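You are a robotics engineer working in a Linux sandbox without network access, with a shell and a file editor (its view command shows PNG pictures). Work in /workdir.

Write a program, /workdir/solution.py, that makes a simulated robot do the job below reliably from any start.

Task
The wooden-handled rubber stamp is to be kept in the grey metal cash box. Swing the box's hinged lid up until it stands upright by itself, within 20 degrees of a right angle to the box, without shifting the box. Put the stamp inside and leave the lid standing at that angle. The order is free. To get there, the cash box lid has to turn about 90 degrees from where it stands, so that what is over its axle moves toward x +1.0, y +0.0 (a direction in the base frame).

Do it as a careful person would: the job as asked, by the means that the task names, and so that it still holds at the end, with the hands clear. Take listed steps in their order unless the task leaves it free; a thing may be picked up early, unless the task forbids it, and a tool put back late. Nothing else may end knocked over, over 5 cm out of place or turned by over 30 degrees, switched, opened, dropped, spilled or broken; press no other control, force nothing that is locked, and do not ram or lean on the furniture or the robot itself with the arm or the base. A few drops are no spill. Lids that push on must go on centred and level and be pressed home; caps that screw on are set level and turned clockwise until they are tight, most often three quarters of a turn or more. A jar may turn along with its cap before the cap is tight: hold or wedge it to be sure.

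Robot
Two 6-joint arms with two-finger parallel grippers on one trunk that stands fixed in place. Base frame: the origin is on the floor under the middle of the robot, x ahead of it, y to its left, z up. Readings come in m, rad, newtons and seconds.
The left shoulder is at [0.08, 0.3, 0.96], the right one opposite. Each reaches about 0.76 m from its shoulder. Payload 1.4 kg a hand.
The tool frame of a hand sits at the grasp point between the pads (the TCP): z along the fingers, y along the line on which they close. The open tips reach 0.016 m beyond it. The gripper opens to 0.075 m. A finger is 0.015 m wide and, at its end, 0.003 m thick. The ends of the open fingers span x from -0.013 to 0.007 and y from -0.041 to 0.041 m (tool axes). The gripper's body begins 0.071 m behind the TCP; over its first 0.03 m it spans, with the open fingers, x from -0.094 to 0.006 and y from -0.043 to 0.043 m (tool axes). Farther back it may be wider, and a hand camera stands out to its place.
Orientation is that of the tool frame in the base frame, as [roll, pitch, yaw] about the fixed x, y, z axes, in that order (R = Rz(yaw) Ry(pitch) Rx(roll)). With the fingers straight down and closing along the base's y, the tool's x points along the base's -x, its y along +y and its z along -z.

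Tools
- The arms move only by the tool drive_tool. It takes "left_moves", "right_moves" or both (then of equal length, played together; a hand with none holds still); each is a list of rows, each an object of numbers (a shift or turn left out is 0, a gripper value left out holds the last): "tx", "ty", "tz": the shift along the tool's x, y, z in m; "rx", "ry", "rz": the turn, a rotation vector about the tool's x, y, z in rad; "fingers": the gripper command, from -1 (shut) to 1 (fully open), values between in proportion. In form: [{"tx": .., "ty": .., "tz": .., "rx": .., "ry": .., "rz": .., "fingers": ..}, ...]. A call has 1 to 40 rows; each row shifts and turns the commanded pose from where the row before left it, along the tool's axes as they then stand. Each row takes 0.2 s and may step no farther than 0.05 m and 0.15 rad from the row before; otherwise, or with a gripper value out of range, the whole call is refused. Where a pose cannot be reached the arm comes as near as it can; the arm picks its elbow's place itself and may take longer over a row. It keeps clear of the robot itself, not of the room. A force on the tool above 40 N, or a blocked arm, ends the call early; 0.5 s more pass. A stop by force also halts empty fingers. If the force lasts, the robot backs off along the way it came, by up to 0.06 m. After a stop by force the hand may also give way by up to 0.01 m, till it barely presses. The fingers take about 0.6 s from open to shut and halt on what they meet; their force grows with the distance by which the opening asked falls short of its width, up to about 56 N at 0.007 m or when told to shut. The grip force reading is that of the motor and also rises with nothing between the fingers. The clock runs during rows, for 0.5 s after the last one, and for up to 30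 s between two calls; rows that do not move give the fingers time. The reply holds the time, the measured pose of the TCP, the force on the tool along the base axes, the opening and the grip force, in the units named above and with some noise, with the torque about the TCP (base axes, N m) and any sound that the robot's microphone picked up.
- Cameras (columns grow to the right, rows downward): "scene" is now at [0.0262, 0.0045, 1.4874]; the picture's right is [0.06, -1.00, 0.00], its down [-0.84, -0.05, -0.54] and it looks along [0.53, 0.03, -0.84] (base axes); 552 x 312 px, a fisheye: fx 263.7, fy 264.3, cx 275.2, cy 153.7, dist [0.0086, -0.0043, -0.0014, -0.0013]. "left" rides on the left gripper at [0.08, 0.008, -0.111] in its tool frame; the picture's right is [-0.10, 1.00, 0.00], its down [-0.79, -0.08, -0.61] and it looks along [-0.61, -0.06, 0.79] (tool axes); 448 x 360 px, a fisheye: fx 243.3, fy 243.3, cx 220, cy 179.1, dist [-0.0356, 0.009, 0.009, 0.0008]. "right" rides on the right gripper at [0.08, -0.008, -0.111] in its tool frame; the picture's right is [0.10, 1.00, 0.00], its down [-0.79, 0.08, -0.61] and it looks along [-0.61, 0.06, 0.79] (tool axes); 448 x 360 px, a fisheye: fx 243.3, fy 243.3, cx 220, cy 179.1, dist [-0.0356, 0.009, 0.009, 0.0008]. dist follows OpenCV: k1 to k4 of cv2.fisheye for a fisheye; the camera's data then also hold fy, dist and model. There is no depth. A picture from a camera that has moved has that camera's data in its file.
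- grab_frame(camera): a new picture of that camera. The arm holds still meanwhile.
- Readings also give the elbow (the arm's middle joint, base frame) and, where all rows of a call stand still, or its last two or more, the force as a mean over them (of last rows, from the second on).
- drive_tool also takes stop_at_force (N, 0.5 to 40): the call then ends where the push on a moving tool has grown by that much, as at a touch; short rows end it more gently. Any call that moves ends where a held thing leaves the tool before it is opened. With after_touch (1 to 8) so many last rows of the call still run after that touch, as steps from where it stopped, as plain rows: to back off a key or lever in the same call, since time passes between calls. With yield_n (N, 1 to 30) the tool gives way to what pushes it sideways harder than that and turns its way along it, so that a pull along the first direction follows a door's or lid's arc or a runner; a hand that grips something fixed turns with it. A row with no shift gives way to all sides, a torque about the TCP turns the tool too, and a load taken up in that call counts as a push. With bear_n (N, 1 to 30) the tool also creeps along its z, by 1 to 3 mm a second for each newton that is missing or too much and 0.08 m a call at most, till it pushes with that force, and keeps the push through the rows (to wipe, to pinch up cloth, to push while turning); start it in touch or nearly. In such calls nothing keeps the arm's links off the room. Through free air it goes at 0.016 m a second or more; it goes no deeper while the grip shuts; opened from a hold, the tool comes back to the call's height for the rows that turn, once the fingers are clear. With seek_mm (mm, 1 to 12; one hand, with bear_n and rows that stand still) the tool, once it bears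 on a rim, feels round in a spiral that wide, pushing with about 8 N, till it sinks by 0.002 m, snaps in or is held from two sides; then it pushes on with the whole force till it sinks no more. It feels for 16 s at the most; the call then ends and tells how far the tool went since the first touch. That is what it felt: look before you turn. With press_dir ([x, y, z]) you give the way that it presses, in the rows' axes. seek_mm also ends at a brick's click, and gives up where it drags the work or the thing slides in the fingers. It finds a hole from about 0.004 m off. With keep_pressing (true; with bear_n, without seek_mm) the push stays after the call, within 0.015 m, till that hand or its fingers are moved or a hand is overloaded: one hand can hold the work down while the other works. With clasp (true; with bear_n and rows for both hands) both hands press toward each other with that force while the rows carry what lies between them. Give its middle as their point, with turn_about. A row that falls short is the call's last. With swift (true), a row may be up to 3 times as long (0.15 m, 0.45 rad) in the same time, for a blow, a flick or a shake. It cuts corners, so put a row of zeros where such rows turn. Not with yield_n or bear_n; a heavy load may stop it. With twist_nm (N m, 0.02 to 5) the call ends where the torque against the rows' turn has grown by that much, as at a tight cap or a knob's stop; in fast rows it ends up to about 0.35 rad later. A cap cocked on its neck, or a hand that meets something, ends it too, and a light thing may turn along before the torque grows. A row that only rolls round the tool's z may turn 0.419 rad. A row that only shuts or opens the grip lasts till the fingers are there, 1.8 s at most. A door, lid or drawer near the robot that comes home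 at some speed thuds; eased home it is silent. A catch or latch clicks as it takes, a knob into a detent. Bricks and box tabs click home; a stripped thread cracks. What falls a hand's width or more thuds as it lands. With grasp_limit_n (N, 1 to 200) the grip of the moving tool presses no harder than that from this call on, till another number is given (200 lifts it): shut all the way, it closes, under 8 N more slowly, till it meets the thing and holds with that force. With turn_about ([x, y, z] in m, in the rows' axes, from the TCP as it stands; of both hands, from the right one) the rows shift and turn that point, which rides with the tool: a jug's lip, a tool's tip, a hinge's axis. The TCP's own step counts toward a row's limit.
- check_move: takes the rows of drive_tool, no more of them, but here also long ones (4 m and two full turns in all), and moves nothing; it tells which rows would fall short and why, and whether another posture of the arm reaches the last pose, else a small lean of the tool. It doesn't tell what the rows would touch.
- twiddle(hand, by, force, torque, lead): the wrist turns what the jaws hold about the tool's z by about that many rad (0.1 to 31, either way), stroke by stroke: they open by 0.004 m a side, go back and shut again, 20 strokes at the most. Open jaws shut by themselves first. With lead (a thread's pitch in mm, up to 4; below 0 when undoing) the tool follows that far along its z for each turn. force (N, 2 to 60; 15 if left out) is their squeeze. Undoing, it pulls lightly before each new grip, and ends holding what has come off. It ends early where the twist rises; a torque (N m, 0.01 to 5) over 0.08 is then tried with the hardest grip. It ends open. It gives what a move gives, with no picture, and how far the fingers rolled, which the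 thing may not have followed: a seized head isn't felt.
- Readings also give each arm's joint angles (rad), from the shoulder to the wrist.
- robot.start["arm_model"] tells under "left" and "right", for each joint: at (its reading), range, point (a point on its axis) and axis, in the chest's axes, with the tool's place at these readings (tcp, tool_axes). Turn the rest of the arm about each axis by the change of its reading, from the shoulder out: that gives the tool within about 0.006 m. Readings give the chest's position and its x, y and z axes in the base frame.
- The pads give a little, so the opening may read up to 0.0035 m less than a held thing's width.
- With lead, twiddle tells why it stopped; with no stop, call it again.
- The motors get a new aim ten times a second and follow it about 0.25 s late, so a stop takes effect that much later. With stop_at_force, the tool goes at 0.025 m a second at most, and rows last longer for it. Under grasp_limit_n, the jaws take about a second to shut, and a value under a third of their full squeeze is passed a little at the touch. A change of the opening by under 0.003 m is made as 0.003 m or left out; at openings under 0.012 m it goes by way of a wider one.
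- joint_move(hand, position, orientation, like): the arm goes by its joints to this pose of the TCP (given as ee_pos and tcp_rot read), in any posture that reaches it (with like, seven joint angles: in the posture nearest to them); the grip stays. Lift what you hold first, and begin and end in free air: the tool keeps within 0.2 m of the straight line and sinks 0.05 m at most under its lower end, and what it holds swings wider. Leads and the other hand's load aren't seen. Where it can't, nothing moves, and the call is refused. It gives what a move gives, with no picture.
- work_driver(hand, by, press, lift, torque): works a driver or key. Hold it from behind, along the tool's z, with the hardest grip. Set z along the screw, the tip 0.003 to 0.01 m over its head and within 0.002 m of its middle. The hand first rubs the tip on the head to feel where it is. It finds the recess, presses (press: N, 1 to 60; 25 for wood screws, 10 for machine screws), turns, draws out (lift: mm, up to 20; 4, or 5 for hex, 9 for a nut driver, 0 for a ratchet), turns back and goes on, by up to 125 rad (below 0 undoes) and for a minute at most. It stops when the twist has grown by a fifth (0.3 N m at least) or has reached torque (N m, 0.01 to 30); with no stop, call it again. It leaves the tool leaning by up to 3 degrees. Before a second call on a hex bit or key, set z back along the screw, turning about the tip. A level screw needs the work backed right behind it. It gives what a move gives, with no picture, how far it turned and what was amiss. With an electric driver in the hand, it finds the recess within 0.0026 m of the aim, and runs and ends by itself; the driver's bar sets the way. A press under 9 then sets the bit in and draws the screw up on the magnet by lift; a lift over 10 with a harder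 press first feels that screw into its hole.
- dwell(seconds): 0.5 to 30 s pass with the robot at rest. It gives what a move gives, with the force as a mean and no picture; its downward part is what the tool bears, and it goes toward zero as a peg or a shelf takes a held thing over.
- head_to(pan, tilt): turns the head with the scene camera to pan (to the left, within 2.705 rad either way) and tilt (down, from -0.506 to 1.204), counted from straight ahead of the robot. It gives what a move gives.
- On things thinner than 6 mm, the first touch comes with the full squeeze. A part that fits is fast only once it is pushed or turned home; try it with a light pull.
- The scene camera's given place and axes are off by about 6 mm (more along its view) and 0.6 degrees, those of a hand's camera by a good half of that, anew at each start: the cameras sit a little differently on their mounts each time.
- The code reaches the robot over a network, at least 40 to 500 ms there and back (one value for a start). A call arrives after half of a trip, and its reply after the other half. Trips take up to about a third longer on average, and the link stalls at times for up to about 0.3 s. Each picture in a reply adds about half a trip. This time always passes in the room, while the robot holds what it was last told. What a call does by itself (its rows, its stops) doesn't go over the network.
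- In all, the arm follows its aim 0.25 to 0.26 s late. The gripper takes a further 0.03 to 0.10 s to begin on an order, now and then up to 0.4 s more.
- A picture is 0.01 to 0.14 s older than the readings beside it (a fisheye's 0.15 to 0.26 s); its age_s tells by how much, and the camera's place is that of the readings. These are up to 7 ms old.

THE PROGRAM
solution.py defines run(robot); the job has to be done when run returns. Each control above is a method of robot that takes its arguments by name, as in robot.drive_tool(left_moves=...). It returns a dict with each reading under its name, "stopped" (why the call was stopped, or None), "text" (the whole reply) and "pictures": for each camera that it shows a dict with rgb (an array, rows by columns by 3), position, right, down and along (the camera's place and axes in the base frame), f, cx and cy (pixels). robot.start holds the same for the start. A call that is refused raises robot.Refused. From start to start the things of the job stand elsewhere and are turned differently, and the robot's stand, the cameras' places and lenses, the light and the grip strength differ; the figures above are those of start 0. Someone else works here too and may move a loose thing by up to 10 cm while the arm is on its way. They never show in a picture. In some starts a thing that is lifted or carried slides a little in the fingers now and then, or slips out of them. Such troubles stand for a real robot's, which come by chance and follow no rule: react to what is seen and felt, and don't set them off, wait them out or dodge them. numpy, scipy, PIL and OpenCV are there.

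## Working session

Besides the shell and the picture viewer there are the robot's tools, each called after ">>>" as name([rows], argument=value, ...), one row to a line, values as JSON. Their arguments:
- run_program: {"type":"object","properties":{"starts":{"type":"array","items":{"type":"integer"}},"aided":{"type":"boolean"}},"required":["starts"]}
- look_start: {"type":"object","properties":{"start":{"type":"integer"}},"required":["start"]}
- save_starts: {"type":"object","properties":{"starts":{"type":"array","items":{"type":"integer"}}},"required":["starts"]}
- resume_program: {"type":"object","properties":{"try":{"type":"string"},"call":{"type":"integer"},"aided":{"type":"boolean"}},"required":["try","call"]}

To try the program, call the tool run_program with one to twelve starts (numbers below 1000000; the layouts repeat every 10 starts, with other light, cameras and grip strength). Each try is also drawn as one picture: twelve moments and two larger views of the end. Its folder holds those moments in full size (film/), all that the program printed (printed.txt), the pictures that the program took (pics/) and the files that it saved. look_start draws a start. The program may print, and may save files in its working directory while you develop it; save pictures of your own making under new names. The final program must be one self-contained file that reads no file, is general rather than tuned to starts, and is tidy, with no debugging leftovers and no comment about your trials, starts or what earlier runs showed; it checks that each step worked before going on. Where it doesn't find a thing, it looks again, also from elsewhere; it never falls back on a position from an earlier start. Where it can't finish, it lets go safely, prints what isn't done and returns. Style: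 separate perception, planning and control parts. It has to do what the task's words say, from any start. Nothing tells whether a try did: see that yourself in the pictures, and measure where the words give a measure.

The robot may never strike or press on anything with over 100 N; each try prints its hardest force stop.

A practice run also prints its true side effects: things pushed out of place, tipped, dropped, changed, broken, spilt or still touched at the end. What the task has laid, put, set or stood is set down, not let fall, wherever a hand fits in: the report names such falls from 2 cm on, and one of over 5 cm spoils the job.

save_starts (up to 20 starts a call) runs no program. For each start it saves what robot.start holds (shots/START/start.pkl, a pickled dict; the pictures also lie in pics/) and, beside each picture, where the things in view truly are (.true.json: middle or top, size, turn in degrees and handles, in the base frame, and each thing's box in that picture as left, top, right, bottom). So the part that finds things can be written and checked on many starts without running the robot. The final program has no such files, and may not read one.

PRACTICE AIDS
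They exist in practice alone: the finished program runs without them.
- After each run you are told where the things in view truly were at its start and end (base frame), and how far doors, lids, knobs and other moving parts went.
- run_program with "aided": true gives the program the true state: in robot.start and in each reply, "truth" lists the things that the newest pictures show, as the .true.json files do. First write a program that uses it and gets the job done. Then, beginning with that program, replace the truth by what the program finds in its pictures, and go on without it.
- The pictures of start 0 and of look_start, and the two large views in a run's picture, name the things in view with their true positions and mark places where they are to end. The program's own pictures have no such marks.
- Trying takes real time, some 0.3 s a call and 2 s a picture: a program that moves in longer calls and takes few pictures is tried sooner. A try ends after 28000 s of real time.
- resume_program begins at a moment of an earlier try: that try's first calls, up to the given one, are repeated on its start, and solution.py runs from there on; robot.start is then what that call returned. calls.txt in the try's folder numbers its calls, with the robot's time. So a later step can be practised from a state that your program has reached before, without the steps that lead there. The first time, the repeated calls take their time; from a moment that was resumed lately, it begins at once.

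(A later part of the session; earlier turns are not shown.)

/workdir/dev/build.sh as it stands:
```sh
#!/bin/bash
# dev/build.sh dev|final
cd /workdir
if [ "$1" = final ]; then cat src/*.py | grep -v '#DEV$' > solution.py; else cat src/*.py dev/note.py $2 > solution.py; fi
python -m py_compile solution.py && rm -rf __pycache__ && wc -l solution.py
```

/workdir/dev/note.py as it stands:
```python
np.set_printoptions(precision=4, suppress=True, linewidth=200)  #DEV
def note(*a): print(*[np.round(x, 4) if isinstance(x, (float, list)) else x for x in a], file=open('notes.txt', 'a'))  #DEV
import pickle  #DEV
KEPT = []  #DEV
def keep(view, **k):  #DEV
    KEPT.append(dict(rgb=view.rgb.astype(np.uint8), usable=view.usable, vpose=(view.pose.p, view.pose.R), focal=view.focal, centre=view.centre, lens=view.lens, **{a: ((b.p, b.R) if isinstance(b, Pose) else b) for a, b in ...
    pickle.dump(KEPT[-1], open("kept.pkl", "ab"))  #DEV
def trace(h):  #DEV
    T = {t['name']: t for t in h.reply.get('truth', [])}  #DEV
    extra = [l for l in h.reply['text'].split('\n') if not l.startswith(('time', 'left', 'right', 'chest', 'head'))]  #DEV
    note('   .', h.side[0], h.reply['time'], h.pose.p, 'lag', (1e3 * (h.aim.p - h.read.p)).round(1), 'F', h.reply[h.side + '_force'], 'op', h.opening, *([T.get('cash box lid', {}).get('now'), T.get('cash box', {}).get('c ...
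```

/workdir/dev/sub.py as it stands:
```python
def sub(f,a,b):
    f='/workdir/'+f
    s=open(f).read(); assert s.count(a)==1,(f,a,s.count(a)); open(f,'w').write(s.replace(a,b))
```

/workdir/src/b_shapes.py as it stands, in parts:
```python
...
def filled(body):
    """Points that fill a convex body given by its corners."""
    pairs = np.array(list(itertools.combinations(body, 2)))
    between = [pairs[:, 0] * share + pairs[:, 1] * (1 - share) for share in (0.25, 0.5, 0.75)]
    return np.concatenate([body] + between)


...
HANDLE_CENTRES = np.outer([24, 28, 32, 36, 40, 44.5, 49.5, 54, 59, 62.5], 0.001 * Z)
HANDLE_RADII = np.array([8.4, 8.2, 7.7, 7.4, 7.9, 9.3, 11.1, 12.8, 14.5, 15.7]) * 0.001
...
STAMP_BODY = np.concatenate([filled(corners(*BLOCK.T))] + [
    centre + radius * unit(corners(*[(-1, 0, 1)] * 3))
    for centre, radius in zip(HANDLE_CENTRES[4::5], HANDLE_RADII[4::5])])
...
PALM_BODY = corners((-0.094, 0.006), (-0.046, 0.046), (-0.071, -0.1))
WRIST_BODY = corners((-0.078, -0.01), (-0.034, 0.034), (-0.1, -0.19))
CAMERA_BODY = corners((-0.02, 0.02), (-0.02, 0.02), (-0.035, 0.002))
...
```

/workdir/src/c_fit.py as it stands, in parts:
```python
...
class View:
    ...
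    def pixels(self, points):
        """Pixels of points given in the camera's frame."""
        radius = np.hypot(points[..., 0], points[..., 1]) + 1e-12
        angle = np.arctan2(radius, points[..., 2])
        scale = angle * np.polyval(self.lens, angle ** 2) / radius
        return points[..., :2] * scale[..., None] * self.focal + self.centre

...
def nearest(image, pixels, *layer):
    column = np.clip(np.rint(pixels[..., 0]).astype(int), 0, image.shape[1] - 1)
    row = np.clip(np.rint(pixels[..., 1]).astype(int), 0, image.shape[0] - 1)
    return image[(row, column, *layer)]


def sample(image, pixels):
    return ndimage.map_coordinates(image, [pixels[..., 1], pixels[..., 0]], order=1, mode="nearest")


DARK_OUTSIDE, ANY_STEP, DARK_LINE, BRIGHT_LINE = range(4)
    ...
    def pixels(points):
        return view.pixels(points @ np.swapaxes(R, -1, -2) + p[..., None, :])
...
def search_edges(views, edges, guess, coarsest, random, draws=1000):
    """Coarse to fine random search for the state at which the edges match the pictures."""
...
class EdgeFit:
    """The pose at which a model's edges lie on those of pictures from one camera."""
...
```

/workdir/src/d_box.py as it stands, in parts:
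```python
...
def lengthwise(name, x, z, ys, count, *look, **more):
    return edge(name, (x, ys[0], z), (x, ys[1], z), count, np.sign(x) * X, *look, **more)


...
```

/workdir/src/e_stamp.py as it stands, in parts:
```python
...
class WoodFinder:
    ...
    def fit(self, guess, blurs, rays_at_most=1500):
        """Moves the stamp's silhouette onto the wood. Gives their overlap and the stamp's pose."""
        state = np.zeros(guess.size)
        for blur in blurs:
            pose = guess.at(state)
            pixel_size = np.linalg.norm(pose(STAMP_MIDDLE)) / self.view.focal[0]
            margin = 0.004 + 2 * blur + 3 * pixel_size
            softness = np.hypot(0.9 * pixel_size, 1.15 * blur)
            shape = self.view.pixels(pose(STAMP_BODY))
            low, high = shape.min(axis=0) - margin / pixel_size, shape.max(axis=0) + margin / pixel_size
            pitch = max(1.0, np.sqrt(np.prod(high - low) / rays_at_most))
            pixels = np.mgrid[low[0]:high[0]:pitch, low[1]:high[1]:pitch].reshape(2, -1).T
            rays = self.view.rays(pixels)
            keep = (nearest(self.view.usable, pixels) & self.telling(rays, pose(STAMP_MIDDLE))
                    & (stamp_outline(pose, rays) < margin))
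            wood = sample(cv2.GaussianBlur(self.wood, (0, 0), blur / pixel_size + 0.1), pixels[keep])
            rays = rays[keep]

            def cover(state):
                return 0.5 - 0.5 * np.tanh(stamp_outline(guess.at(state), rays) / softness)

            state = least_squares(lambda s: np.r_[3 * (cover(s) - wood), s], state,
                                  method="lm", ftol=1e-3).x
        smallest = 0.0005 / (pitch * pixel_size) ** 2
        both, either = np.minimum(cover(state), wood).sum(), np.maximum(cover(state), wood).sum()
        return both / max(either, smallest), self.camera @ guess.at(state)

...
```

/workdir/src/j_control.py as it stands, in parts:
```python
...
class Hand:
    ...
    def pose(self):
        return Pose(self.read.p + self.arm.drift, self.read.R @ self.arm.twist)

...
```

```bash
cd /workdir && cat /tmp/m0.txt /tmp/m1.txt; cat src/c_fit.py src/d_box.py src/g_planlid.py
```

```text
0 [0.6 0.1] [ 0.695 -0.129] -28 R x(0.79,-0.13 g118) R x(0.77,-0.06 g57) R b R R R R R R R R R R
2 [0.5  0.15] [ 0.549 -0.115] -176 R R R R R R R R R R R R R R R R
4 [0.6 0.1] [ 0.657 -0.175] 105 R R R R R R R R R R R R R R R R
6 [0.55 0.05] [ 0.71  -0.196] -79 R x(0.81,-0.20 g181) R x(0.78,-0.13 g128) R R R R R R R R R R R R
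1 [0.6  0.15] [ 0.65  -0.163] -25 R R R R R R R R R R R R R R R R
3 [0.6  0.15] [ 0.711 -0.085] 19 R x(0.81,-0.09 g140) R x(0.78,-0.01 g72) R x(0.71,0.01 g5) R R R R R R R R R R
5 [0.6  0.15] [ 0.664 -0.042] 86 R x(0.76,-0.04 g75) R x(0.73,0.03 g35) b b b b R R R R R R R R
7 [0.6 0.1] [ 0.682 -0.16 ] 177 R R R R R R R R R R R R R R R R
# =============================================================================
# Perception: pictures, and fitting edge models to them
# =============================================================================

class View:
    """One fisheye picture with its lens and its reported pose."""

    def __init__(self, picture):
        self.rgb = np.asarray(picture["rgb"], np.float32)
        self.grey = self.rgb.mean(axis=2)
        axes = np.array([picture[k] for k in ("right", "down", "along")], float).T
        self.pose = Pose(picture["position"], Rotation.from_matrix(axes).as_matrix())
        self.focal = np.array([picture["f"], picture.get("fy", picture["f"])])
        self.centre = np.array([picture["cx"], picture["cy"]])
        self.lens = np.r_[np.asarray(picture["dist"])[::-1], 1.0]
        self.usable = np.zeros(self.grey.shape, bool)
        self.usable[4:-4, 4:-4] = True

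    def pixels(self, points):
        """Pixels of points given in the camera's frame."""
        radius = np.hypot(points[..., 0], points[..., 1]) + 1e-12
        angle = np.arctan2(radius, points[..., 2])
        scale = angle * np.polyval(self.lens, angle ** 2) / radius
        return points[..., :2] * scale[..., None] * self.focal + self.centre

    def rays(self, pixels):
        """Unit rays, in the camera's frame, through pixels."""
        flat = (np.asarray(pixels, float) - self.centre) / self.focal
        radius = np.linalg.norm(flat, axis=-1, keepdims=True) + 1e-12
        angle = radius
        for _ in range(8):
            angle = radius / np.polyval(self.lens, angle ** 2)
        return np.concatenate([flat * np.sin(angle) / radius, np.cos(angle)], axis=-1)

    def hide(self, points, margin=4):
        """Rules out the part of the picture behind a convex body (camera frame)."""
        shares = np.linspace(0, 1, 5)[:, None, None, None]
        dense = (shares * points[:, None] + (1 - shares) * points).reshape(-1, 3)
        hull = cv2.convexHull(self.pixels(dense).round().astype(np.int32))
        mask = np.zeros(self.grey.shape, np.uint8)
        cv2.fillConvexPoly(mask, hull, 1)
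        cv2.polylines(mask, [hull], True, 1, 2 * margin + 1)
        self.usable &= mask == 0

    def line_maps(self):
        """For eight directions, each pixel's distance from a thin bright line across it."""
        shade = np.log(self.grey + 15)
        row, column = np.mgrid[-9:10, -9:10]
        maps = []
        for angle in np.arange(8) * np.pi / 8:
            across = column * np.cos(angle) + row * np.sin(angle)
            along = row * np.cos(angle) - column * np.sin(angle)
            strips = [np.exp(-(across - offset) ** 2 - (along / 4.5) ** 2) for offset in (-2.5, 0, 2.5)]
            before, on, after = (cv2.filter2D(shade, -1, strip / strip.sum()) for strip in strips)
            line = (on > np.maximum(before, after) - 0.02) & (2 * on > before + after + 0.1)
            maps.append(cv2.distanceTransform(np.uint8(~line), cv2.DIST_L2, 3))
        return np.stack(maps, axis=-1)

    def line_distance(self, pixels, normals):
        direction = np.rint(np.arctan2(normals[..., 1], normals[..., 0]) * 8 / np.pi).astype(int) % 8
        return nearest(self.line_maps, pixels, direction)


def nearest(image, pixels, *layer):
    column = np.clip(np.rint(pixels[..., 0]).astype(int), 0, image.shape[1] - 1)
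    row = np.clip(np.rint(pixels[..., 1]).astype(int), 0, image.shape[0] - 1)
    return image[(row, column, *layer)]


def sample(image, pixels):
    return ndimage.map_coordinates(image, [pixels[..., 1], pixels[..., 0]], order=1, mode="nearest")


DARK_OUTSIDE, ANY_STEP, DARK_LINE, BRIGHT_LINE = range(4)

EDGE = np.dtype([("point", float, 3), ("rival", float, 3), ("along", float, 3), ("out", float, 3),
                 ("facing", float, 3), ("kind", int), ("name", "U12")])


def edge(name, a, b, count, out, kind=DARK_OUTSIDE, facing=(0, 0, 0), rival=(0, 0, 0)):
    """Samples of a straight model edge from a to b, with `out` pointing to its outer side.

    It is seen only from where `facing` points. A parallel edge, offset by `rival`, takes over
    where that one forms the outline.
    """
    samples = np.zeros(count, EDGE)
    samples["point"] = np.linspace(a, b, count)
    samples["along"] = unit(np.subtract(b, a))
    for field, value in dict(rival=rival, out=out, facing=facing, kind=kind, name=name).items():
        samples[field] = value
    return samples


def moved(edges, pose):
    edges = edges.copy()
    edges["point"] = pose(edges["point"])
    for field in ("rival", "along", "out", "facing"):
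        edges[field] = edges[field] @ pose.R.T
    return edges


def seen_from(edges, eye):
    """The edges that face an eye, each put where its outline appears from there."""
    edges = edges[np.sum((eye - edges["point"]) * edges["facing"], axis=1) >= 0].copy()
    out = unit(np.cross(edges["along"], edges["point"] - eye))
    out *= np.sign(np.sum(out * edges["out"], axis=1, keepdims=True))
    overtaken = np.sum(edges["rival"] * out, axis=1, keepdims=True) > 0
    edges["point"] += overtaken * edges["rival"]
    edges["out"] = out
    return edges


def project_edges(view, edges, R, p):
    """Pixels and outward normals of edges, for one pose or a stack of poses."""
    def pixels(points):
        return view.pixels(points @ np.swapaxes(R, -1, -2) + p[..., None, :])
    at = pixels(edges["point"])
    along = unit(pixels(edges["point"] + 1e-4 * edges["along"]) - at)
    normal = np.stack([-along[..., 1], along[..., 0]], axis=-1)
    out = pixels(edges["point"] + 1e-4 * edges["out"]) - at
    return at, normal * np.sign(np.sum(normal * out, axis=-1, keepdims=True))


class Guess:
    """A model's pose in the camera's frame, with the ways in which it may be off.

    Each column of `spread` is a shift and a turn (about `pivot`) of one standard deviation.
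    """

    def __init__(self, pose, spread, pivot):
        self.pose, self.spread, self.pivot = pose, np.asarray(spread), np.asarray(pivot, float)
        self.size = self.spread.shape[1]

    def at(self, state):
        return self.pose.nudged(self.spread @ state, self.pivot)

    def stack(self, states):
        steps = states @ self.spread.T
        R = turn(steps[:, 3:])
        return R @ self.pose.R, R @ (self.pose.p - self.pivot) + self.pivot + steps[:, :3]


def spread(shift, angle, axes=np.eye(3)):
    """Independent errors along and about the given axes."""
    sizes = np.r_[np.ones(3) * shift, np.ones(3) * angle]
    return (np.kron(np.eye(2), axes) * sizes)[:, sizes > 0]


def edge_response(kind, inner, middle, outer):
    """How much three brightness values across an edge look like its kind."""
    return np.select(
        [kind == DARK_OUTSIDE, kind == ANY_STEP, kind == DARK_LINE],
        [inner - outer, np.abs(inner - outer), inner + outer - 2 * middle],
        2 * middle - inner - outer)


def edge_match(view, edges, guess, states, blur):
    """For each state, how well the edges match the picture within `blur` pixels (1 at best)."""
    shade = np.log(cv2.GaussianBlur(view.grey, (0, 0), 0.6 * blur) + 15)
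    edges = seen_from(edges, guess.at(states.mean(axis=0)).inv.p)
    if blur > 3:
        edges = edges[edges["kind"] != DARK_LINE]
    at, normal = project_edges(view, edges, *guess.stack(states))
    across = [nearest(shade, at + k * blur * normal) for k in (-1, 0, 1)]
    match = np.tanh(edge_response(edges["kind"], *across) / 0.35)
    thin = edges["kind"] == BRIGHT_LINE
    if thin.any():
        match[:, thin] = 1 / (1 + (view.line_distance(at[:, thin], normal[:, thin]) / blur) ** 2)
    return np.where(nearest(view.usable, at), match, 0.3).mean(axis=1)


def search_edges(views, edges, guess, coarsest, random, draws=1000):
    """Coarse to fine random search for the state at which the edges match the pictures."""
    best, cover = np.zeros((1, guess.size)), 1.5 * np.eye(guess.size)
    for blur in np.r_[np.geomspace(coarsest, 1.5, 11), 1.5, 1.5]:
        states = (random.choice(best, draws)
                  + random.multivariate_normal(np.zeros(guess.size), cover, draws))
        score = np.mean([edge_match(view, edges, guess, states, blur) for view in views], axis=0)
        best = states[np.argsort(score - 0.002 * np.sum(states ** 2, axis=1))[-50:]]
        cover = 0.7 * np.cov(best.T) + 0.03 * cover
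    return best[-5:].mean(axis=0)


def trace_edges(view, edges, at, normal, reach):
    """Offset in pixels from each expected edge to the one in the picture, and its contrast."""
    step, half = 0.25, 6
    count = int(reach / step) + half
    across = np.arange(-count, count + 1) * step
    along = np.stack([normal[:, 1], -normal[:, 0]], axis=-1)
    grid = (at[:, None, None] + across[None, :, None, None] * normal[:, None, None]
            + np.arange(-2, 3)[None, None, :, None] * along[:, None, None])
    profile = ndimage.gaussian_filter1d(sample(view.grey, grid).mean(axis=2), 2, axis=1)
    response = edge_response(edges["kind"][:, None], profile[:, :-2 * half],
                             profile[:, half:-half], profile[:, 2 * half:])
    across = across[half:-half]
    peaks = (response >= np.roll(response, 1, 1)) & (response >= np.roll(response, -1, 1))
    peaks[:, [0, -1]] = False
    response = response * peaks / (profile.mean(axis=1, keepdims=True) + 15)
    best = np.argmax(response * np.exp(-0.5 * (across / reach) ** 2), axis=1)
    return across[best], response[np.arange(len(at)), best]


def match_edges(view, edges, pose, reach):
    """The edges in sight, where the picture has them, their normals and the trust in each."""
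    edges = seen_from(edges, pose.inv.p)
    at, normal = project_edges(view, edges, pose.R, pose.p)
    keep = nearest(view.usable, at)
    edges, at, normal = edges[keep], at[keep], normal[keep]
    offset, contrast = trace_edges(view, edges, at, normal, reach)
    return edges, at + offset[:, None] * normal, normal, np.clip((contrast - 0.03) / 0.12, 0, 1)


class EdgeFit:
    """The pose at which a model's edges lie on those of pictures from one camera."""

    def __init__(self, views, edges, guess, state=None, reaches=(4, 3, 2, 2)):
        self.state = np.zeros(guess.size) if state is None else state
        for reach in reaches:
            matches = [match_edges(view, edges, guess.at(self.state), reach) for view in views]
            shown, found, normal, trust = map(np.concatenate, zip(*matches))

            def misses(state):
                at = views[0].pixels(guess.at(state)(shown["point"]))
                return np.sum((at - found) * normal, axis=1)

            for tolerance in (reach, reach / 2, reach / 4):
                weight = np.sqrt(trust / (1 + (misses(self.state) / tolerance) ** 2))
                self.state = least_squares(lambda s: np.r_[weight * misses(s), s], self.state,
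                                           method="lm").x
        self.pose = guess.at(self.state)
        self.names = shown["name"]
        self.hits = (np.abs(misses(self.state)) < 1.0) & (trust > 0.3)
        self.debug = shown, found, normal, trust, misses(self.state)  #DEV

    def support(self, *names):
        """Share of the edges in sight (of these names) that the pictures bear out."""
        hits = self.hits[np.isin(self.names, names)] if names else self.hits
        return hits.sum() / max(len(hits), 6 if names else 40)


def fit_edges(views, edges, guess, coarsest, tries):
    """The best of a few searches; a convincing fit ends them early."""
    random = np.random.default_rng(0)
    fits = []
    while len(fits) < tries and not (fits and fits[-1].support() > 0.85):
        fits.append(EdgeFit(views, edges, guess, search_edges(views, edges, guess, coarsest, random)))
    note("fit supports", [f.support() for f in fits])  #DEV
    return max(fits, key=EdgeFit.support)


# =============================================================================
# Perception: the box, its lid and the hand's own fingers
# =============================================================================

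def lengthwise(name, x, z, ys, count, *look, **more):
    return edge(name, (x, ys[0], z), (x, ys[1], z), count, np.sign(x) * X, *look, **more)


def crosswise(name, y, z, count, *look, **more):
    return edge(name, (-0.072, y, z), (0.072, y, z), count, np.sign(y) * Y, *look, **more)


def shut_box_edges():
    """The outline of the shut lid's bright top, the seam below it and the lip."""
    top_x, top_y, top_z, inset, crown = 0.0826, 0.1243, 0.0756, 0.008, 0.0053
    seam_z, lip_top = 0.0535, 0.0639
    edges = [edge("lip", (-BOX_X, -0.028, lip_top), (-BOX_X, 0.028, lip_top), 10, Z, facing=-X)]
    for s in (-1, 1):
        edges += [
            lengthwise("top", s * top_x, top_z, (-0.11, 0.11), 24, rival=(-s * inset, 0, crown)),
            crosswise("top", s * top_y, top_z, 18, rival=(0, -s * inset, crown)),
            edge("seam", (-BOX_X, s * 0.045, seam_z), (-BOX_X, s * 0.115, seam_z), 12, -Z,
                 DARK_LINE, facing=-X),
            edge("seam", (-0.07, s * BOX_Y, seam_z), (0.07, s * BOX_Y, seam_z), 12, -Z,
                 DARK_LINE, facing=s * Y - 0.3 * Z),
            edge("lip", (-0.0875, s * LIP_Y, 0.0615), (-0.0865, s * LIP_Y, 0.0625), 4, s * Y,
                 facing=-X)]
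    return np.concatenate(edges)


def tray_edges():
    """The thin bright rim of the open box and the outline of its tapering walls."""
    rim_x, rim_y, rim_z = 0.0833, 0.1242, 0.0525
    edges = [lengthwise("rim", -rim_x, rim_z, (-0.11, 0.11), 24, BRIGHT_LINE),
             lengthwise("rim", rim_x, rim_z, (-0.045, 0.045), 16, BRIGHT_LINE),
             lengthwise("wall", -BOX_X, rim_z, (-0.105, 0.105), 20, rival=(0.005, 0, -0.048))]
    for s in (-1, 1):
        edges += [lengthwise("rim", rim_x, rim_z, (s * 0.095, s * 0.113), 4, BRIGHT_LINE),
                  crosswise("rim", s * rim_y, rim_z, 18, BRIGHT_LINE),
                  crosswise("wall", s * 0.1262, rim_z, 16, rival=(0, -s * 0.006, -0.048))]
    return np.concatenate(edges)


def raised_lid_edges(angle):
    """The rim and the outline of the lid, seen from its inside."""
    rim_z, skirt = 0.0544, 0.0172 * Z
    edges = [lengthwise("lid", -0.0852, rim_z, (-0.11, 0.11), 16, BRIGHT_LINE)]
    for s in (-1, 1):
        edges += [crosswise("lid", s * 0.1232, rim_z, 14, BRIGHT_LINE),
                  crosswise("lid", s * BOX_Y, rim_z, 14, ANY_STEP, rival=skirt),
                  lengthwise("lid", -0.0833, rim_z, (s * 0.045, s * 0.11), 8, ANY_STEP, rival=skirt)]
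    return moved(np.concatenate(edges), lid_at(angle))


def open_finger_edges():
    lines = [((-0.0067, -0.0004, 0.0141), (-0.0517, 0.0022, -0.0359), 14, -Y),
             ((0.0063, 0.0073, -0.0111), (0.0065, 0.0235, -0.0514), 12, Y),
             ((0.0058, 0.0028, 0.0159), (0.0062, 0.0055, -0.0003), 5, Y),
             ((0.0046, 0.0018, 0.0179), (0.0046, 0.0016, 0.0179), 2, Z)]
    edges = []
    for s, (a, b, count, out) in itertools.product((-1, 1), lines):
        a, b = (np.array([a, b]) + FULL_OPENING / 2 * Y) * (1, s, 1)
        edges.append(edge("finger", a, b, count, out * (1, s, 1), ANY_STEP))
    return np.concatenate(edges)


SHUT_BOX = shut_box_edges()
LID_OUTLINE = SHUT_BOX[SHUT_BOX["name"] == "top"]
OPEN_BOX = np.concatenate([tray_edges(), raised_lid_edges(LID_STOP)])
OPEN_FINGERS = open_finger_edges()

# The part of the table that the arms can serve: least and greatest x and y.
WORK_AREA = np.array([(0.25, -0.48), (0.88, 0.48)])


def level_guess(view, pose, shift, depth, yaw):
    """A guess of a thing that stands level: off sideways, along the line of sight, and in yaw."""
    local = view.pose.inv @ pose
    ways = spread((shift, shift, 0), (0, 0, yaw), view.pose.R.T)
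    if depth:
        ways = np.c_[ways, np.r_[depth * unit(local.p), 0, 0, 0]]
    return Guess(local, ways, local.p)


def scan_table(view, edges, height, depth):
    """The best fit of a model anywhere in the work area, at about this height."""
    anywhere = level_guess(view, Pose(height * Z), 1, 0, 1)
    xs, ys = (np.arange(low, high, 0.02) for low, high in WORK_AREA.T)
    states = corners(xs, ys, np.radians(np.arange(-48, 49, 12)))
    score = edge_match(view, edges[::2], anywhere, states, 6)
    fits = []
    for _ in range(3):
        state = states[np.argmax(score)]
        score[np.linalg.norm((states - state)[:, :2], axis=1) < 0.05] = -1
        guess = level_guess(view, view.pose @ anywhere.at(state), 0.015, depth, 0.12)
        fits.append(fit_edges([view], edges, guess, 5, tries=1))
    return max(fits, key=EdgeFit.support)


def measure_lid(view, box):
    """The angle of the raised lid of a box whose pose is given in the camera's frame."""
    fixed = Guess(box, spread(1, 1), box.p)
    angles = np.linspace(np.radians(45), LID_STOP, 61)
    scores = [edge_match(view, raised_lid_edges(angle), fixed, np.zeros((1, 6)), 1.5)[0]
              for angle in angles]
    return angles[np.argmax(ndimage.gaussian_filter1d(scores, 2))]


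def find_box(view, height, depth):
    """The box's pose and its lid's angle in a picture of the whole table, or None."""
    fit = scan_table(view, OPEN_BOX, height, depth)
    if fit.support() > 0.66 and fit.support("lid") > 0.55:
        return view.pose @ fit.pose, measure_lid(view, fit.pose)
    fit = scan_table(view, LID_OUTLINE, height, depth)
    return (view.pose @ fit.pose, 0.0) if fit.support() > 0.75 else None


def fit_box(view, lid, guess, coarsest, tries):
    """The box's pose in the frame of a hand's camera, or None if it is not there like that."""
    fit = fit_edges([view], OPEN_BOX if lid else SHUT_BOX, guess, coarsest, tries)
    parts = [fit.support("rim")] if lid else [fit.support("top"), fit.support("lip", "seam")]
    note("box parts", parts)  #DEV
    return fit.pose if fit.support() > 0.72 and min(parts) > 0.6 else None


def fit_mount(views, nominal):
    """True pose of a hand camera in the tool frame, from pictures of the open fingers, or None."""
    guess = Guess(nominal.inv, spread((0.003, 0.003, 0.006), 0.007), np.zeros(3))
    fit = fit_edges(views, OPEN_FINGERS, guess, 4, tries=2)
    note("mount support", fit.support(), fit.state)  #DEV
    return fit.pose.inv if fit.support() > 0.55 else None


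# =============================================================================
# Planning: the lid
# =============================================================================

class LidPlan:
    """Tool poses for lifting the lid by its lip with the lower of the two open fingers.

    The hand lies on its side with its camera outward; the finger works beside the lock.
    """

    START_RADIUS, END_RADIUS = HINGE[0] + BOX_X, 0.145
    END_ANGLE = np.radians(97)

    def __init__(self, arm, box):
        self.box, self.outward = box, arm.outward
        self.tip = FINGERTIP - self.outward * FULL_OPENING / 2 * Y
        self.lane = -self.outward * 0.021
        for tilt, swivel in itertools.product((74, 71, 68, 64, 60), (8, 0, 16, -10)):
            self.tilt, self.swivel = np.radians([tilt, swivel])
            arc = [self.on_arc(angle) for angle in np.linspace(0, self.END_ANGLE + 0.1, 6)]
            start = [self.before_wall(0.03, 0.036), self.before_wall(0, 0.04)]
            self.feasible = arm.reaches(start + arc).all()
            if self.feasible:
                break

    def pose(self, place, tilt, swivel):
        R = tool_turn(self.outward * swivel, tilt, self.outward * np.pi / 2)
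        return self.box @ pose_with(self.tip, np.asarray(place), R)

    def lookouts(self):
        """Poses from which the hand's camera sees the whole shut box."""
        return [self.pose((-BOX_X - gap, self.outward * side, height), *np.radians([tilt, 12]))
                for gap, side, height, tilt in
                [(0.07, 0, 0.125, 58), (0.08, 0.02, 0.165, 48), (0.05, -0.02, 0.19, 40)]]

    def before_wall(self, gap, height):
        return self.pose((-BOX_X - gap, self.lane, height), self.tilt, self.swivel)

    def on_arc(self, angle, least_radius=0.0):
        """The finger at an angle about the hinge: under the lip at first, later inside the lid."""
        radius = np.interp(angle, np.radians([35, 65]), [self.START_RADIUS, self.END_RADIUS])
        spoke = max(radius, least_radius) * np.array([-np.cos(angle), 0, np.sin(angle)])
        tilt = np.interp(angle, np.radians([10, 70]), [self.tilt, np.radians(82)])
        swivel = np.interp(angle, np.radians([45, 90]), [self.swivel, np.radians(-5)])
        return self.pose(HINGE + spoke + self.lane * Y, tilt, swivel)

    def tip_place(self, tool):
        """The fingertip in the box frame."""
        return self.box.inv(tool(self.tip))

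    def tip_angle(self, tool):
        x, _, z = self.tip_place(tool) - HINGE
        return np.arctan2(z, -x)

    def next_step(self, tool, deeper):
        """Where the finger goes next: up the wall to the lip, then round the hinge.

        While the soft wrist takes up the lid's weight it draws the finger back, so those steps
        lean toward the wall.
        """
        place, angle = self.tip_place(tool), self.tip_angle(tool)
        if angle < np.radians(2.5):
            loaded = place[2] > LIP_UNDERSIDE - 0.003
            return self.before_wall(-0.0013 - deeper if loaded else 0.0005, place[2] + 0.006)
        radius = np.linalg.norm((place - HINGE)[::2])
        return self.on_arc(min(angle + np.radians(7), self.END_ANGLE), radius - 0.006)
```

```bash
cd /workdir && tail -qn1 /tmp/m0.txt /tmp/m1.txt; dev/build.sh final && awk 'length>100{print FILENAME":"FNR": "length": "$0}' solution.py; python - <<'E'
import ast,re,collections
s=open('/workdir/solution.py').read(); t=ast.parse(s)
names=set()
for n in ast.walk(t):
    if isinstance(n,(ast.FunctionDef,ast.ClassDef)): names.add(n.name)
    if isinstance(n,ast.Name) and isinstance(n.ctx,ast.Store): names.add(n.id)
    if isinstance(n,ast.Attribute) and isinstance(n.ctx,ast.Store): names.add(n.attr)
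    if isinstance(n,ast.arg): names.add(n.arg)
c=collections.Counter(re.findall(r'\w+',s))
print([n for n in names if c[n]<2])
for f in ast.walk(t):
    if isinstance(f,ast.FunctionDef):
        loads={n.id for n in ast.walk(f) if isinstance(n,ast.Name) and isinstance(n.ctx,ast.Load)}
        st={n.id for n in ast.walk(f) if isinstance(n,ast.Name) and isinstance(n.ctx,ast.Store)}|{a.arg for a in f.args.args}
        u=st-loads-{'_','self'}
        if u: print(f.name,u)
E
grep -n -i -E "note\(|keep\(|trace\(|debug|truth|open\(|pickle|start [0-9]|trial" solution.py; python -m pyflakes solution.py 2>&1 | head -3; python -m pycodestyle --max-line-length=100 solution.py 2>&1 | head
```

```text
8 [0.55 0.05] [ 0.601 -0.148] 138 R R b b b b b b R R R R R R R R
9 [0.55 0.1 ] [ 0.679 -0.085] -78 R x(0.78,-0.09 g128) R x(0.75,-0.01 g94) x(0.68,-0.03 g23) x(0.68,0.01 g23) b b R R R R R R R R
1612 solution.py
solution.py:138: 102:     handle = np.linalg.norm(points[..., None, :] - HANDLE_CENTRES[1::2], axis=-1) - HANDLE_RADII[1::2]
solution.py:184: 101:     return np.concatenate([filled(PALM_BODY), filled(WRIST_BODY), filled(mount(CAMERA_BODY)), stalk])
solution.py:280: 104:             strips = [np.exp(-(across - offset) ** 2 - (along / 4.5) ** 2) for offset in (-2.5, 0, 2.5)]
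solution.py:287: 101:         direction = np.rint(np.arctan2(normals[..., 1], normals[..., 0]) * 8 / np.pi).astype(int) % 8
solution.py:472: 102:         fits.append(EdgeFit(views, edges, guess, search_edges(views, edges, guess, coarsest, random)))
solution.py:526: 101:                   lengthwise("lid", -0.0833, rim_z, (s * 0.045, s * 0.11), 8, ANY_STEP, rival=skirt)]
solution.py:696: 104:             low, high = shape.min(axis=0) - margin / pixel_size, shape.max(axis=0) + margin / pixel_size
solution.py:702: 101:             wood = sample(cv2.GaussianBlur(self.wood, (0, 0), blur / pixel_size + 0.1), pixels[keep])
solution.py:1060: 102:         """Cost, grip and opening of the best way to take the stamp that also gets it into the box."""
solution.py:1118: 101:         """The tool raised until the held stamp clears the rim, leaning out if the reach needs it."""
solution.py:1149: 101:         heights, depth = (self.TABLE_HEIGHTS, 0.06) if site.box is None else ([site.box.p[2]], 0.005)
['__call__', '__matmul__']
python3.13: No module named pyflakes
python3.13: No module named pycodestyle
```

```bash
cd /workdir && cat > /tmp/e.py <<'E'
exec(open('dev/sub.py').read())
sub('src/b_shapes.py','''    handle = np.linalg.norm(points[..., None, :] - HANDLE_CENTRES[1::2], axis=-1) - HANDLE_RADII[1::2]
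''','''    centres, radii = HANDLE_CENTRES[1::2], HANDLE_RADII[1::2]
    handle = np.linalg.norm(points[..., None, :] - centres, axis=-1) - radii
''')
sub('src/b_shapes.py','''    return np.concatenate([filled(PALM_BODY), filled(WRIST_BODY), filled(mount(CAMERA_BODY)), stalk])
''','''    return np.r_[filled(PALM_BODY), filled(WRIST_BODY), filled(mount(CAMERA_BODY)), stalk]
''')
sub('src/c_fit.py','''            strips = [np.exp(-(across - offset) ** 2 - (along / 4.5) ** 2) for offset in (-2.5, 0, 2.5)]
''','''            strips = [np.exp(-(across - offset) ** 2 - (along / 4.5) ** 2)
                      for offset in (-2.5, 0, 2.5)]
''')
sub('src/c_fit.py','''        direction = np.rint(np.arctan2(normals[..., 1], normals[..., 0]) * 8 / np.pi).astype(int) % 8
        return nearest(self.line_maps, pixels, direction)
''','''        angles = np.arctan2(normals[..., 1], normals[..., 0])
        return nearest(self.line_maps, pixels, np.rint(angles * 8 / np.pi).astype(int) % 8)
''')
sub('src/c_fit.py','''        fits.append(EdgeFit(views, edges, guess, search_edges(views, edges, guess, coarsest, random)))
''','''        state = search_edges(views, edges, guess, coarsest, random)
        fits.append(EdgeFit(views, edges, guess, state))
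''')
sub('src/d_box.py','''                  lengthwise("lid", -0.0833, rim_z, (s * 0.045, s * 0.11), 8, ANY_STEP, rival=skirt)]
''','''                  lengthwise("lid", -0.0833, rim_z, (s * 0.045, s * 0.11), 8, ANY_STEP,
                             rival=skirt)]
''')
sub('src/e_stamp.py','''            shape = self.view.pixels(pose(STAMP_BODY))
            low, high = shape.min(axis=0) - margin / pixel_size, shape.max(axis=0) + margin / pixel_size
''','''            shape, border = self.view.pixels(pose(STAMP_BODY)), margin / pixel_size
            low, high = shape.min(axis=0) - border, shape.max(axis=0) + border
''')
sub('src/e_stamp.py','''            wood = sample(cv2.GaussianBlur(self.wood, (0, 0), blur / pixel_size + 0.1), pixels[keep])
            rays = rays[keep]
''','''            blurred = cv2.GaussianBlur(self.wood, (0, 0), blur / pixel_size + 0.1)
            wood, rays = sample(blurred, pixels[keep]), rays[keep]
''')
sub('src/h_planstamp.py','''"""Cost, grip and opening of the best way to take the stamp that also gets it into the box."""''','''"""Cost, grip and opening of the best way to take the stamp and get it into the box."""''')
sub('src/h_planstamp.py','''"""The tool raised until the held stamp clears the rim, leaning out if the reach needs it."""''','''"""The tool raised until the held stamp clears the rim, leaning out if short of reach."""''')
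sub('src/j_control.py','''        heights, depth = (self.TABLE_HEIGHTS, 0.06) if site.box is None else ([site.box.p[2]], 0.005)
''','''        heights, depth = ([site.box.p[2]], 0.005) if site.box else (self.TABLE_HEIGHTS, 0.06)
''')
E
python /tmp/e.py; dev/build.sh final; awk 'length>100' solution.py
```

```text
1616 solution.py
```

>>> run_program(starts=[100,101,102,103,104,105,106,107,108,109,115,119])

```text
start 100: the program ran to its end; ended at 151 s after 68 calls; force stops 0; side effects: none; picture: runs/016_start100/film.png
truly, at the start (base frame, m): cash box lid middle [0.598, 0.1, 0.836], turned to -0.0 degrees (shut 0.0, open 105.0); rubber stamp middle [0.695, -0.129, 0.799], turned -28.0 degrees; cash box middle [0.6, 0.1, 0.786], turned -90.0 degrees; job card middle [0.795, 0.45, 0.76], turned -90.0 degrees
truly, at the end (base frame, m): cash box lid middle [0.731, 0.1, 0.894], turned to 105.0 degrees (shut 0.0, open 105.0); rubber stamp middle [0.583, 0.099, 0.803], turned -19.0 degrees; cash box middle [0.601, 0.1, 0.786], turned -90.0 degrees; coin middle [0.58, 0.15, 0.765], turned -90.0 degrees; coin middle [0.576, 0.07, 0.765], turned -10.0 degrees; coin middle [0.611, 0.116, 0.765], turned -50.0 degrees
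truly, parts that move: cash box lid turns from 0 (shut) to 105 (open) degrees: -0 at the start, -0 to 105 on the way, 105 at the end; tweezers leg turns from 0 (shut) to 5 (open) degrees: -0 at the start, -0 to -0 on the way, -0 at the end; holder clamp knob turns from 0 (shut) to 5400 (open) degrees: 0 at the start, 0 to 0 on the way, 0 at the end
Done: the stamp is in the box and the lid stands at 105 degrees.

start 101: the program ran to its end; ended at 179 s after 74 calls; force stops 0; side effects: none; picture: runs/016_start101/film.png
truly, at the start (base frame, m): cash box lid middle [0.598, 0.15, 0.836], turned to -0.0 degrees (shut 0.0, open 105.0); rubber stamp middle [0.65, -0.163, 0.799], turned -25.0 degrees; cash box middle [0.6, 0.15, 0.786], turned -90.0 degrees
truly, at the end (base frame, m): cash box lid middle [0.73, 0.15, 0.894], turned to 105.0 degrees (shut 0.0, open 105.0); rubber stamp middle [0.576, 0.093, 0.804], turned 0.0 degrees; cash box middle [0.6, 0.15, 0.786], turned -90.0 degrees; coin middle [0.58, 0.2, 0.765], turned -90.0 degrees; coin middle [0.576, 0.12, 0.765], turned -10.0 degrees; coin middle [0.61, 0.165, 0.765], turned -50.0 degrees
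truly, parts that move: cash box lid turns from 0 (shut) to 105 (open) degrees: -0 at the start, -0 to 105 on the way, 105 at the end; tweezers leg turns from 0 (shut) to 5 (open) degrees: -0 at the start, -0 to -0 on the way, -0 at the end; holder jaw slides from 0 (shut) to 45 (open) mm: 0 at the start, 0 to 0 on the way, 0 at the end
Done: the stamp is in the box and the lid stands at 105 degrees.

start 102: the program ran to its end; ended at 188 s after 67 calls; force stops 0; side effects: none; picture: runs/016_start102/film.png
truly, at the start (base frame, m): cash box lid middle [0.498, 0.15, 0.836], turned to -0.0 degrees (shut 0.0, open 105.0); rubber stamp middle [0.549, -0.115, 0.799], turned -176.0 degrees; cash box middle [0.5, 0.15, 0.786], turned -90.0 degrees; phone main board middle [0.74, 0.26, 0.761], turned -78.0 degrees; job card middle [0.695, 0.5, 0.76], turned -90.0 degrees; screen cleaning sponge middle [0.8, 0.39, 0.77]
truly, at the end (base frame, m): cash box lid middle [0.63, 0.15, 0.894], turned to 105.0 degrees (shut 0.0, open 105.0); rubber stamp middle [0.476, 0.153, 0.804], turned -164.0 degrees; cash box middle [0.5, 0.15, 0.786], turned -90.0 degrees; coin middle [0.48, 0.2, 0.765], turned -90.0 degrees; coin middle [0.51, 0.165, 0.765], turned -50.0 degrees; coin middle [0.475, 0.12, 0.765], turned -10.0 degrees; coin middle [0.515, 0.09, 0.765], turned 30.0 degrees
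truly, parts that move: cash box lid turns from 0 (shut) to 105 (open) degrees: -0 at the start, -0 to 105 on the way, 105 at the end; tweezers leg turns from 0 (shut) to 5 (open) degrees: -0 at the start, -0 to -0 on the way, -0 at the end; holder clamp knob turns from 0 (shut) to 5400 (open) degrees: 0 at the start, 0 to 0 on the way, 0 at the end
Done: the stamp is in the box and the lid stands at 105 degrees.

start 103: the program ran to its end; ended at 159 s after 67 calls; force stops 0; side effects: none; picture: runs/016_start103/film.png
truly, at the start (base frame, m): cash box lid middle [0.598, 0.15, 0.836], turned to -0.0 degrees (shut 0.0, open 105.0); rubber stamp middle [0.711, -0.085, 0.799], turned 19.0 degrees; cash box middle [0.6, 0.15, 0.786], turned -90.0 degrees
truly, at the end (base frame, m): cash box lid middle [0.73, 0.15, 0.894], turned to 105.0 degrees (shut 0.0, open 105.0); rubber stamp middle [0.595, 0.1, 0.804], turned 41.0 degrees; cash box middle [0.6, 0.15, 0.786], turned -90.0 degrees; coin middle [0.58, 0.2, 0.765], turned -90.0 degrees; coin middle [0.576, 0.12, 0.765], turned -10.0 degrees; coin middle [0.61, 0.165, 0.765], turned -50.0 degrees
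truly, parts that move: cash box lid turns from 0 (shut) to 105 (open) degrees: -0 at the start, -0 to 105 on the way, 105 at the end; tweezers leg turns from 0 (shut) to 5 (open) degrees: -0 at the start, -0 to -0 on the way, -0 at the end
Done: the stamp is in the box and the lid stands at 105 degrees.

start 104: the program ran to its end; ended at 146 s after 68 calls; force stops 0; side effects: none; picture: runs/016_start104/film.png
truly, at the start (base frame, m): cash box lid middle [0.598, 0.1, 0.836], turned to -0.0 degrees (shut 0.0, open 105.0); rubber stamp middle [0.657, -0.175, 0.799], turned 105.0 degrees; cash box middle [0.6, 0.1, 0.786], turned -90.0 degrees; job card middle [0.795, 0.45, 0.76], turned -90.0 degrees
truly, at the end (base frame, m): cash box lid middle [0.73, 0.1, 0.894], turned to 105.0 degrees (shut 0.0, open 105.0); rubber stamp middle [0.577, 0.118, 0.804], turned 129.0 degrees; cash box middle [0.6, 0.1, 0.786], turned -90.0 degrees; coin middle [0.584, 0.152, 0.765], turned -91.0 degrees; coin middle [0.61, 0.115, 0.765], turned -50.0 degrees; coin middle [0.575, 0.07, 0.765], turned -10.0 degrees
truly, parts that move: cash box lid turns from 0 (shut) to 105 (open) degrees: -0 at the start, -0 to 105 on the way, 105 at the end; tweezers leg turns from 0 (shut) to 5 (open) degrees: -0 at the start, -0 to -0 on the way, -0 at the end
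Done: the stamp is in the box and the lid stands at 105 degrees.

start 105: the program ran to its end; ended at 148 s after 68 calls; force stops 0; side effects: none; picture: runs/016_start105/film.png
truly, at the start (base frame, m): cash box lid middle [0.598, 0.15, 0.836], turned to -0.0 degrees (shut 0.0, open 105.0); rubber stamp middle [0.664, -0.042, 0.799], turned 86.0 degrees; cash box middle [0.6, 0.15, 0.786], turned -90.0 degrees
truly, at the end (base frame, m): cash box lid middle [0.73, 0.15, 0.894], turned to 105.0 degrees (shut 0.0, open 105.0); rubber stamp middle [0.563, 0.16, 0.804], turned 103.0 degrees; cash box middle [0.6, 0.15, 0.786], turned -90.0 degrees; coin middle [0.58, 0.2, 0.765], turned -90.0 degrees; coin middle [0.577, 0.122, 0.765], turned -10.0 degrees; coin middle [0.61, 0.165, 0.765], turned -50.0 degrees
truly, parts that move: cash box lid turns from 0 (shut) to 105 (open) degrees: -0 at the start, -0 to 105 on the way, 105 at the end; tweezers leg turns from 0 (shut) to 5 (open) degrees: -0 at the start, -0 to -0 on the way, -0 at the end
Done: the stamp is in the box and the lid stands at 105 degrees.

start 106: the program ran to its end; ended at 149 s after 67 calls; force stops 0; side effects: none; picture: runs/016_start106/film.png
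truly, at the start (base frame, m): cash box lid middle [0.548, 0.05, 0.836], turned to -0.0 degrees (shut 0.0, open 105.0); rubber stamp middle [0.71, -0.196, 0.799], turned -79.0 degrees; cash box middle [0.55, 0.05, 0.786], turned -90.0 degrees; job card middle [0.745, 0.4, 0.76], turned -90.0 degrees; phone main board middle [0.79, 0.16, 0.761], turned -78.0 degrees
truly, at the end (base frame, m): cash box lid middle [0.68, 0.05, 0.894], turned to 105.0 degrees (shut 0.0, open 105.0); rubber stamp middle [0.54, 0.047, 0.803], turned -54.0 degrees; cash box middle [0.55, 0.05, 0.786], turned -90.0 degrees; coin middle [0.53, 0.1, 0.765], turned -90.0 degrees; coin middle [0.56, 0.065, 0.765], turned -50.0 degrees; coin middle [0.525, 0.02, 0.765], turned -10.0 degrees
truly, parts that move: cash box lid turns from 0 (shut) to 105 (open) degrees: -0 at the start, -0 to 105 on the way, 105 at the end; tweezers leg turns from 0 (shut) to 5 (open) degrees: -0 at the start, -0 to -0 on the way, -0 at the end; holder jaw slides from 0 (shut) to 45 (open) mm: 0 at the start, 0 to 0 on the way, 0 at the end; holder clamp knob turns from 0 (shut) to 5400 (open) degrees: 0 at the start, 0 to 0 on the way, 0 at the end
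Done: the stamp is in the box and the lid stands at 105 degrees.

start 107: the program ran to its end; ended at 142 s after 67 calls; force stops 0; side effects: none; picture: runs/016_start107/film.png
truly, at the start (base frame, m): cash box lid middle [0.598, 0.1, 0.836], turned to -0.0 degrees (shut 0.0, open 105.0); rubber stamp middle [0.682, -0.16, 0.799], turned 177.0 degrees; cash box middle [0.6, 0.1, 0.786], turned -90.0 degrees; job card middle [0.795, 0.45, 0.76], turned -90.0 degrees
truly, at the end (base frame, m): cash box lid middle [0.73, 0.1, 0.894], turned to 105.0 degrees (shut 0.0, open 105.0); rubber stamp middle [0.579, 0.103, 0.804], turned -171.0 degrees; cash box middle [0.6, 0.1, 0.786], turned -90.0 degrees; coin middle [0.58, 0.15, 0.765], turned -90.0 degrees; coin middle [0.575, 0.07, 0.765], turned -10.0 degrees; coin middle [0.611, 0.115, 0.765], turned -50.0 degrees
truly, parts that move: cash box lid turns from 0 (shut) to 105 (open) degrees: -0 at the start, -0 to 105 on the way, 105 at the end; tweezers leg turns from 0 (shut) to 5 (open) degrees: -0 at the start, -0 to -0 on the way, -0 at the end; holder clamp knob turns from 0 (shut) to 5400 (open) degrees: 0 at the start, 0 to 0 on the way, 0 at the end
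Done: the stamp is in the box and the lid stands at 105 degrees.

start 108: the program ran to its end; ended at 165 s after 68 calls; force stops 0; side effects: none; picture: runs/016_start108/film.png
truly, at the start (base frame, m): cash box lid middle [0.548, 0.05, 0.836], turned to -0.0 degrees (shut 0.0, open 105.0); rubber stamp middle [0.601, -0.148, 0.799], turned 138.0 degrees; cash box middle [0.55, 0.05, 0.786], turned -90.0 degrees; job card middle [0.745, 0.4, 0.76], turned -90.0 degrees; phone main board middle [0.79, 0.16, 0.761], turned -78.0 degrees
truly, at the end (base frame, m): cash box lid middle [0.68, 0.05, 0.894], turned to 105.0 degrees (shut 0.0, open 105.0); rubber stamp middle [0.539, 0.049, 0.803], turned 146.0 degrees; cash box middle [0.55, 0.05, 0.786], turned -90.0 degrees; coin middle [0.53, 0.1, 0.765], turned -90.0 degrees; coin middle [0.561, 0.065, 0.765], turned -50.0 degrees; coin middle [0.525, 0.02, 0.765], turned -10.0 degrees
truly, parts that move: cash box lid turns from 0 (shut) to 105 (open) degrees: -0 at the start, -0 to 105 on the way, 105 at the end; tweezers leg turns from 0 (shut) to 5 (open) degrees: -0 at the start, -0 to -0 on the way, -0 at the end
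Done: the stamp is in the box and the lid stands at 105 degrees.

start 109: the program ran to its end; ended at 167 s after 66 calls; force stops 0; side effects: none; picture: runs/016_start109/film.png
truly, at the start (base frame, m): cash box lid middle [0.548, 0.1, 0.836], turned to -0.0 degrees (shut 0.0, open 105.0); rubber stamp middle [0.679, -0.085, 0.799], turned -78.0 degrees; cash box middle [0.55, 0.1, 0.786], turned -90.0 degrees; job card middle [0.745, 0.45, 0.76], turned -90.0 degrees; phone main board middle [0.79, 0.21, 0.761], turned -78.0 degrees
truly, at the end (base frame, m): cash box lid middle [0.68, 0.1, 0.894], turned to 105.0 degrees (shut 0.0, open 105.0); rubber stamp middle [0.513, 0.112, 0.803], turned -69.0 degrees; cash box middle [0.55, 0.1, 0.786], turned -90.0 degrees; coin middle [0.53, 0.15, 0.765], turned -90.0 degrees; coin middle [0.56, 0.115, 0.765], turned -50.0 degrees; coin middle [0.525, 0.07, 0.765], turned -10.0 degrees; coin middle [0.565, 0.04, 0.765], turned 30.0 degrees
truly, parts that move: cash box lid turns from 0 (shut) to 105 (open) degrees: -0 at the start, -0 to 105 on the way, 105 at the end; tweezers leg turns from 0 (shut) to 5 (open) degrees: -0 at the start, -0 to -0 on the way, -0 at the end
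Done: the stamp is in the box and the lid stands at 105 degrees.

start 115: the program ran to its end; ended at 148 s after 68 calls; force stops 0; side effects: none; picture: runs/016_start115/film.png
truly, at the start (base frame, m): cash box lid middle [0.598, 0.15, 0.836], turned to -0.0 degrees (shut 0.0, open 105.0); rubber stamp middle [0.664, -0.042, 0.799], turned 86.0 degrees; cash box middle [0.6, 0.15, 0.786], turned -90.0 degrees
truly, at the end (base frame, m): cash box lid middle [0.731, 0.15, 0.894], turned to 105.0 degrees (shut 0.0, open 105.0); rubber stamp middle [0.563, 0.164, 0.803], turned 103.0 degrees; cash box middle [0.601, 0.15, 0.786], turned -90.0 degrees; coin middle [0.58, 0.2, 0.765], turned -90.0 degrees; coin middle [0.576, 0.12, 0.765], turned -10.0 degrees; coin middle [0.61, 0.165, 0.765], turned -50.0 degrees; coin middle [0.616, 0.09, 0.765], turned 30.0 degrees
truly, parts that move: cash box lid turns from 0 (shut) to 105 (open) degrees: -0 at the start, -0 to 105 on the way, 105 at the end; tweezers leg turns from 0 (shut) to 5 (open) degrees: -0 at the start, -0 to -0 on the way, -0 at the end
Done: the stamp is in the box and the lid stands at 105 degrees.

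start 119: the program ran to its end; ended at 158 s after 68 calls; force stops 0; side effects: none; picture: runs/016_start119/film.png
truly, at the start (base frame, m): cash box lid middle [0.548, 0.1, 0.836], turned to -0.0 degrees (shut 0.0, open 105.0); rubber stamp middle [0.679, -0.085, 0.799], turned -78.0 degrees; cash box middle [0.55, 0.1, 0.786], turned -90.0 degrees; job card middle [0.745, 0.45, 0.76], turned -90.0 degrees; phone main board middle [0.79, 0.21, 0.761], turned -78.0 degrees
truly, at the end (base frame, m): cash box lid middle [0.68, 0.1, 0.894], turned to 105.0 degrees (shut 0.0, open 105.0); rubber stamp middle [0.517, 0.113, 0.803], turned -69.0 degrees; cash box middle [0.55, 0.1, 0.786], turned -90.0 degrees; coin middle [0.53, 0.15, 0.765], turned -90.0 degrees; coin middle [0.56, 0.115, 0.765], turned -50.0 degrees; coin middle [0.525, 0.07, 0.765], turned -10.0 degrees; coin middle [0.565, 0.04, 0.765], turned 30.0 degrees
truly, parts that move: cash box lid turns from 0 (shut) to 105 (open) degrees: -0 at the start, -0 to 105 on the way, 105 at the end; tweezers leg turns from 0 (shut) to 5 (open) degrees: -0 at the start, -0 to -0 on the way, -0 at the end
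Done: the stamp is in the box and the lid stands at 105 degrees.
```

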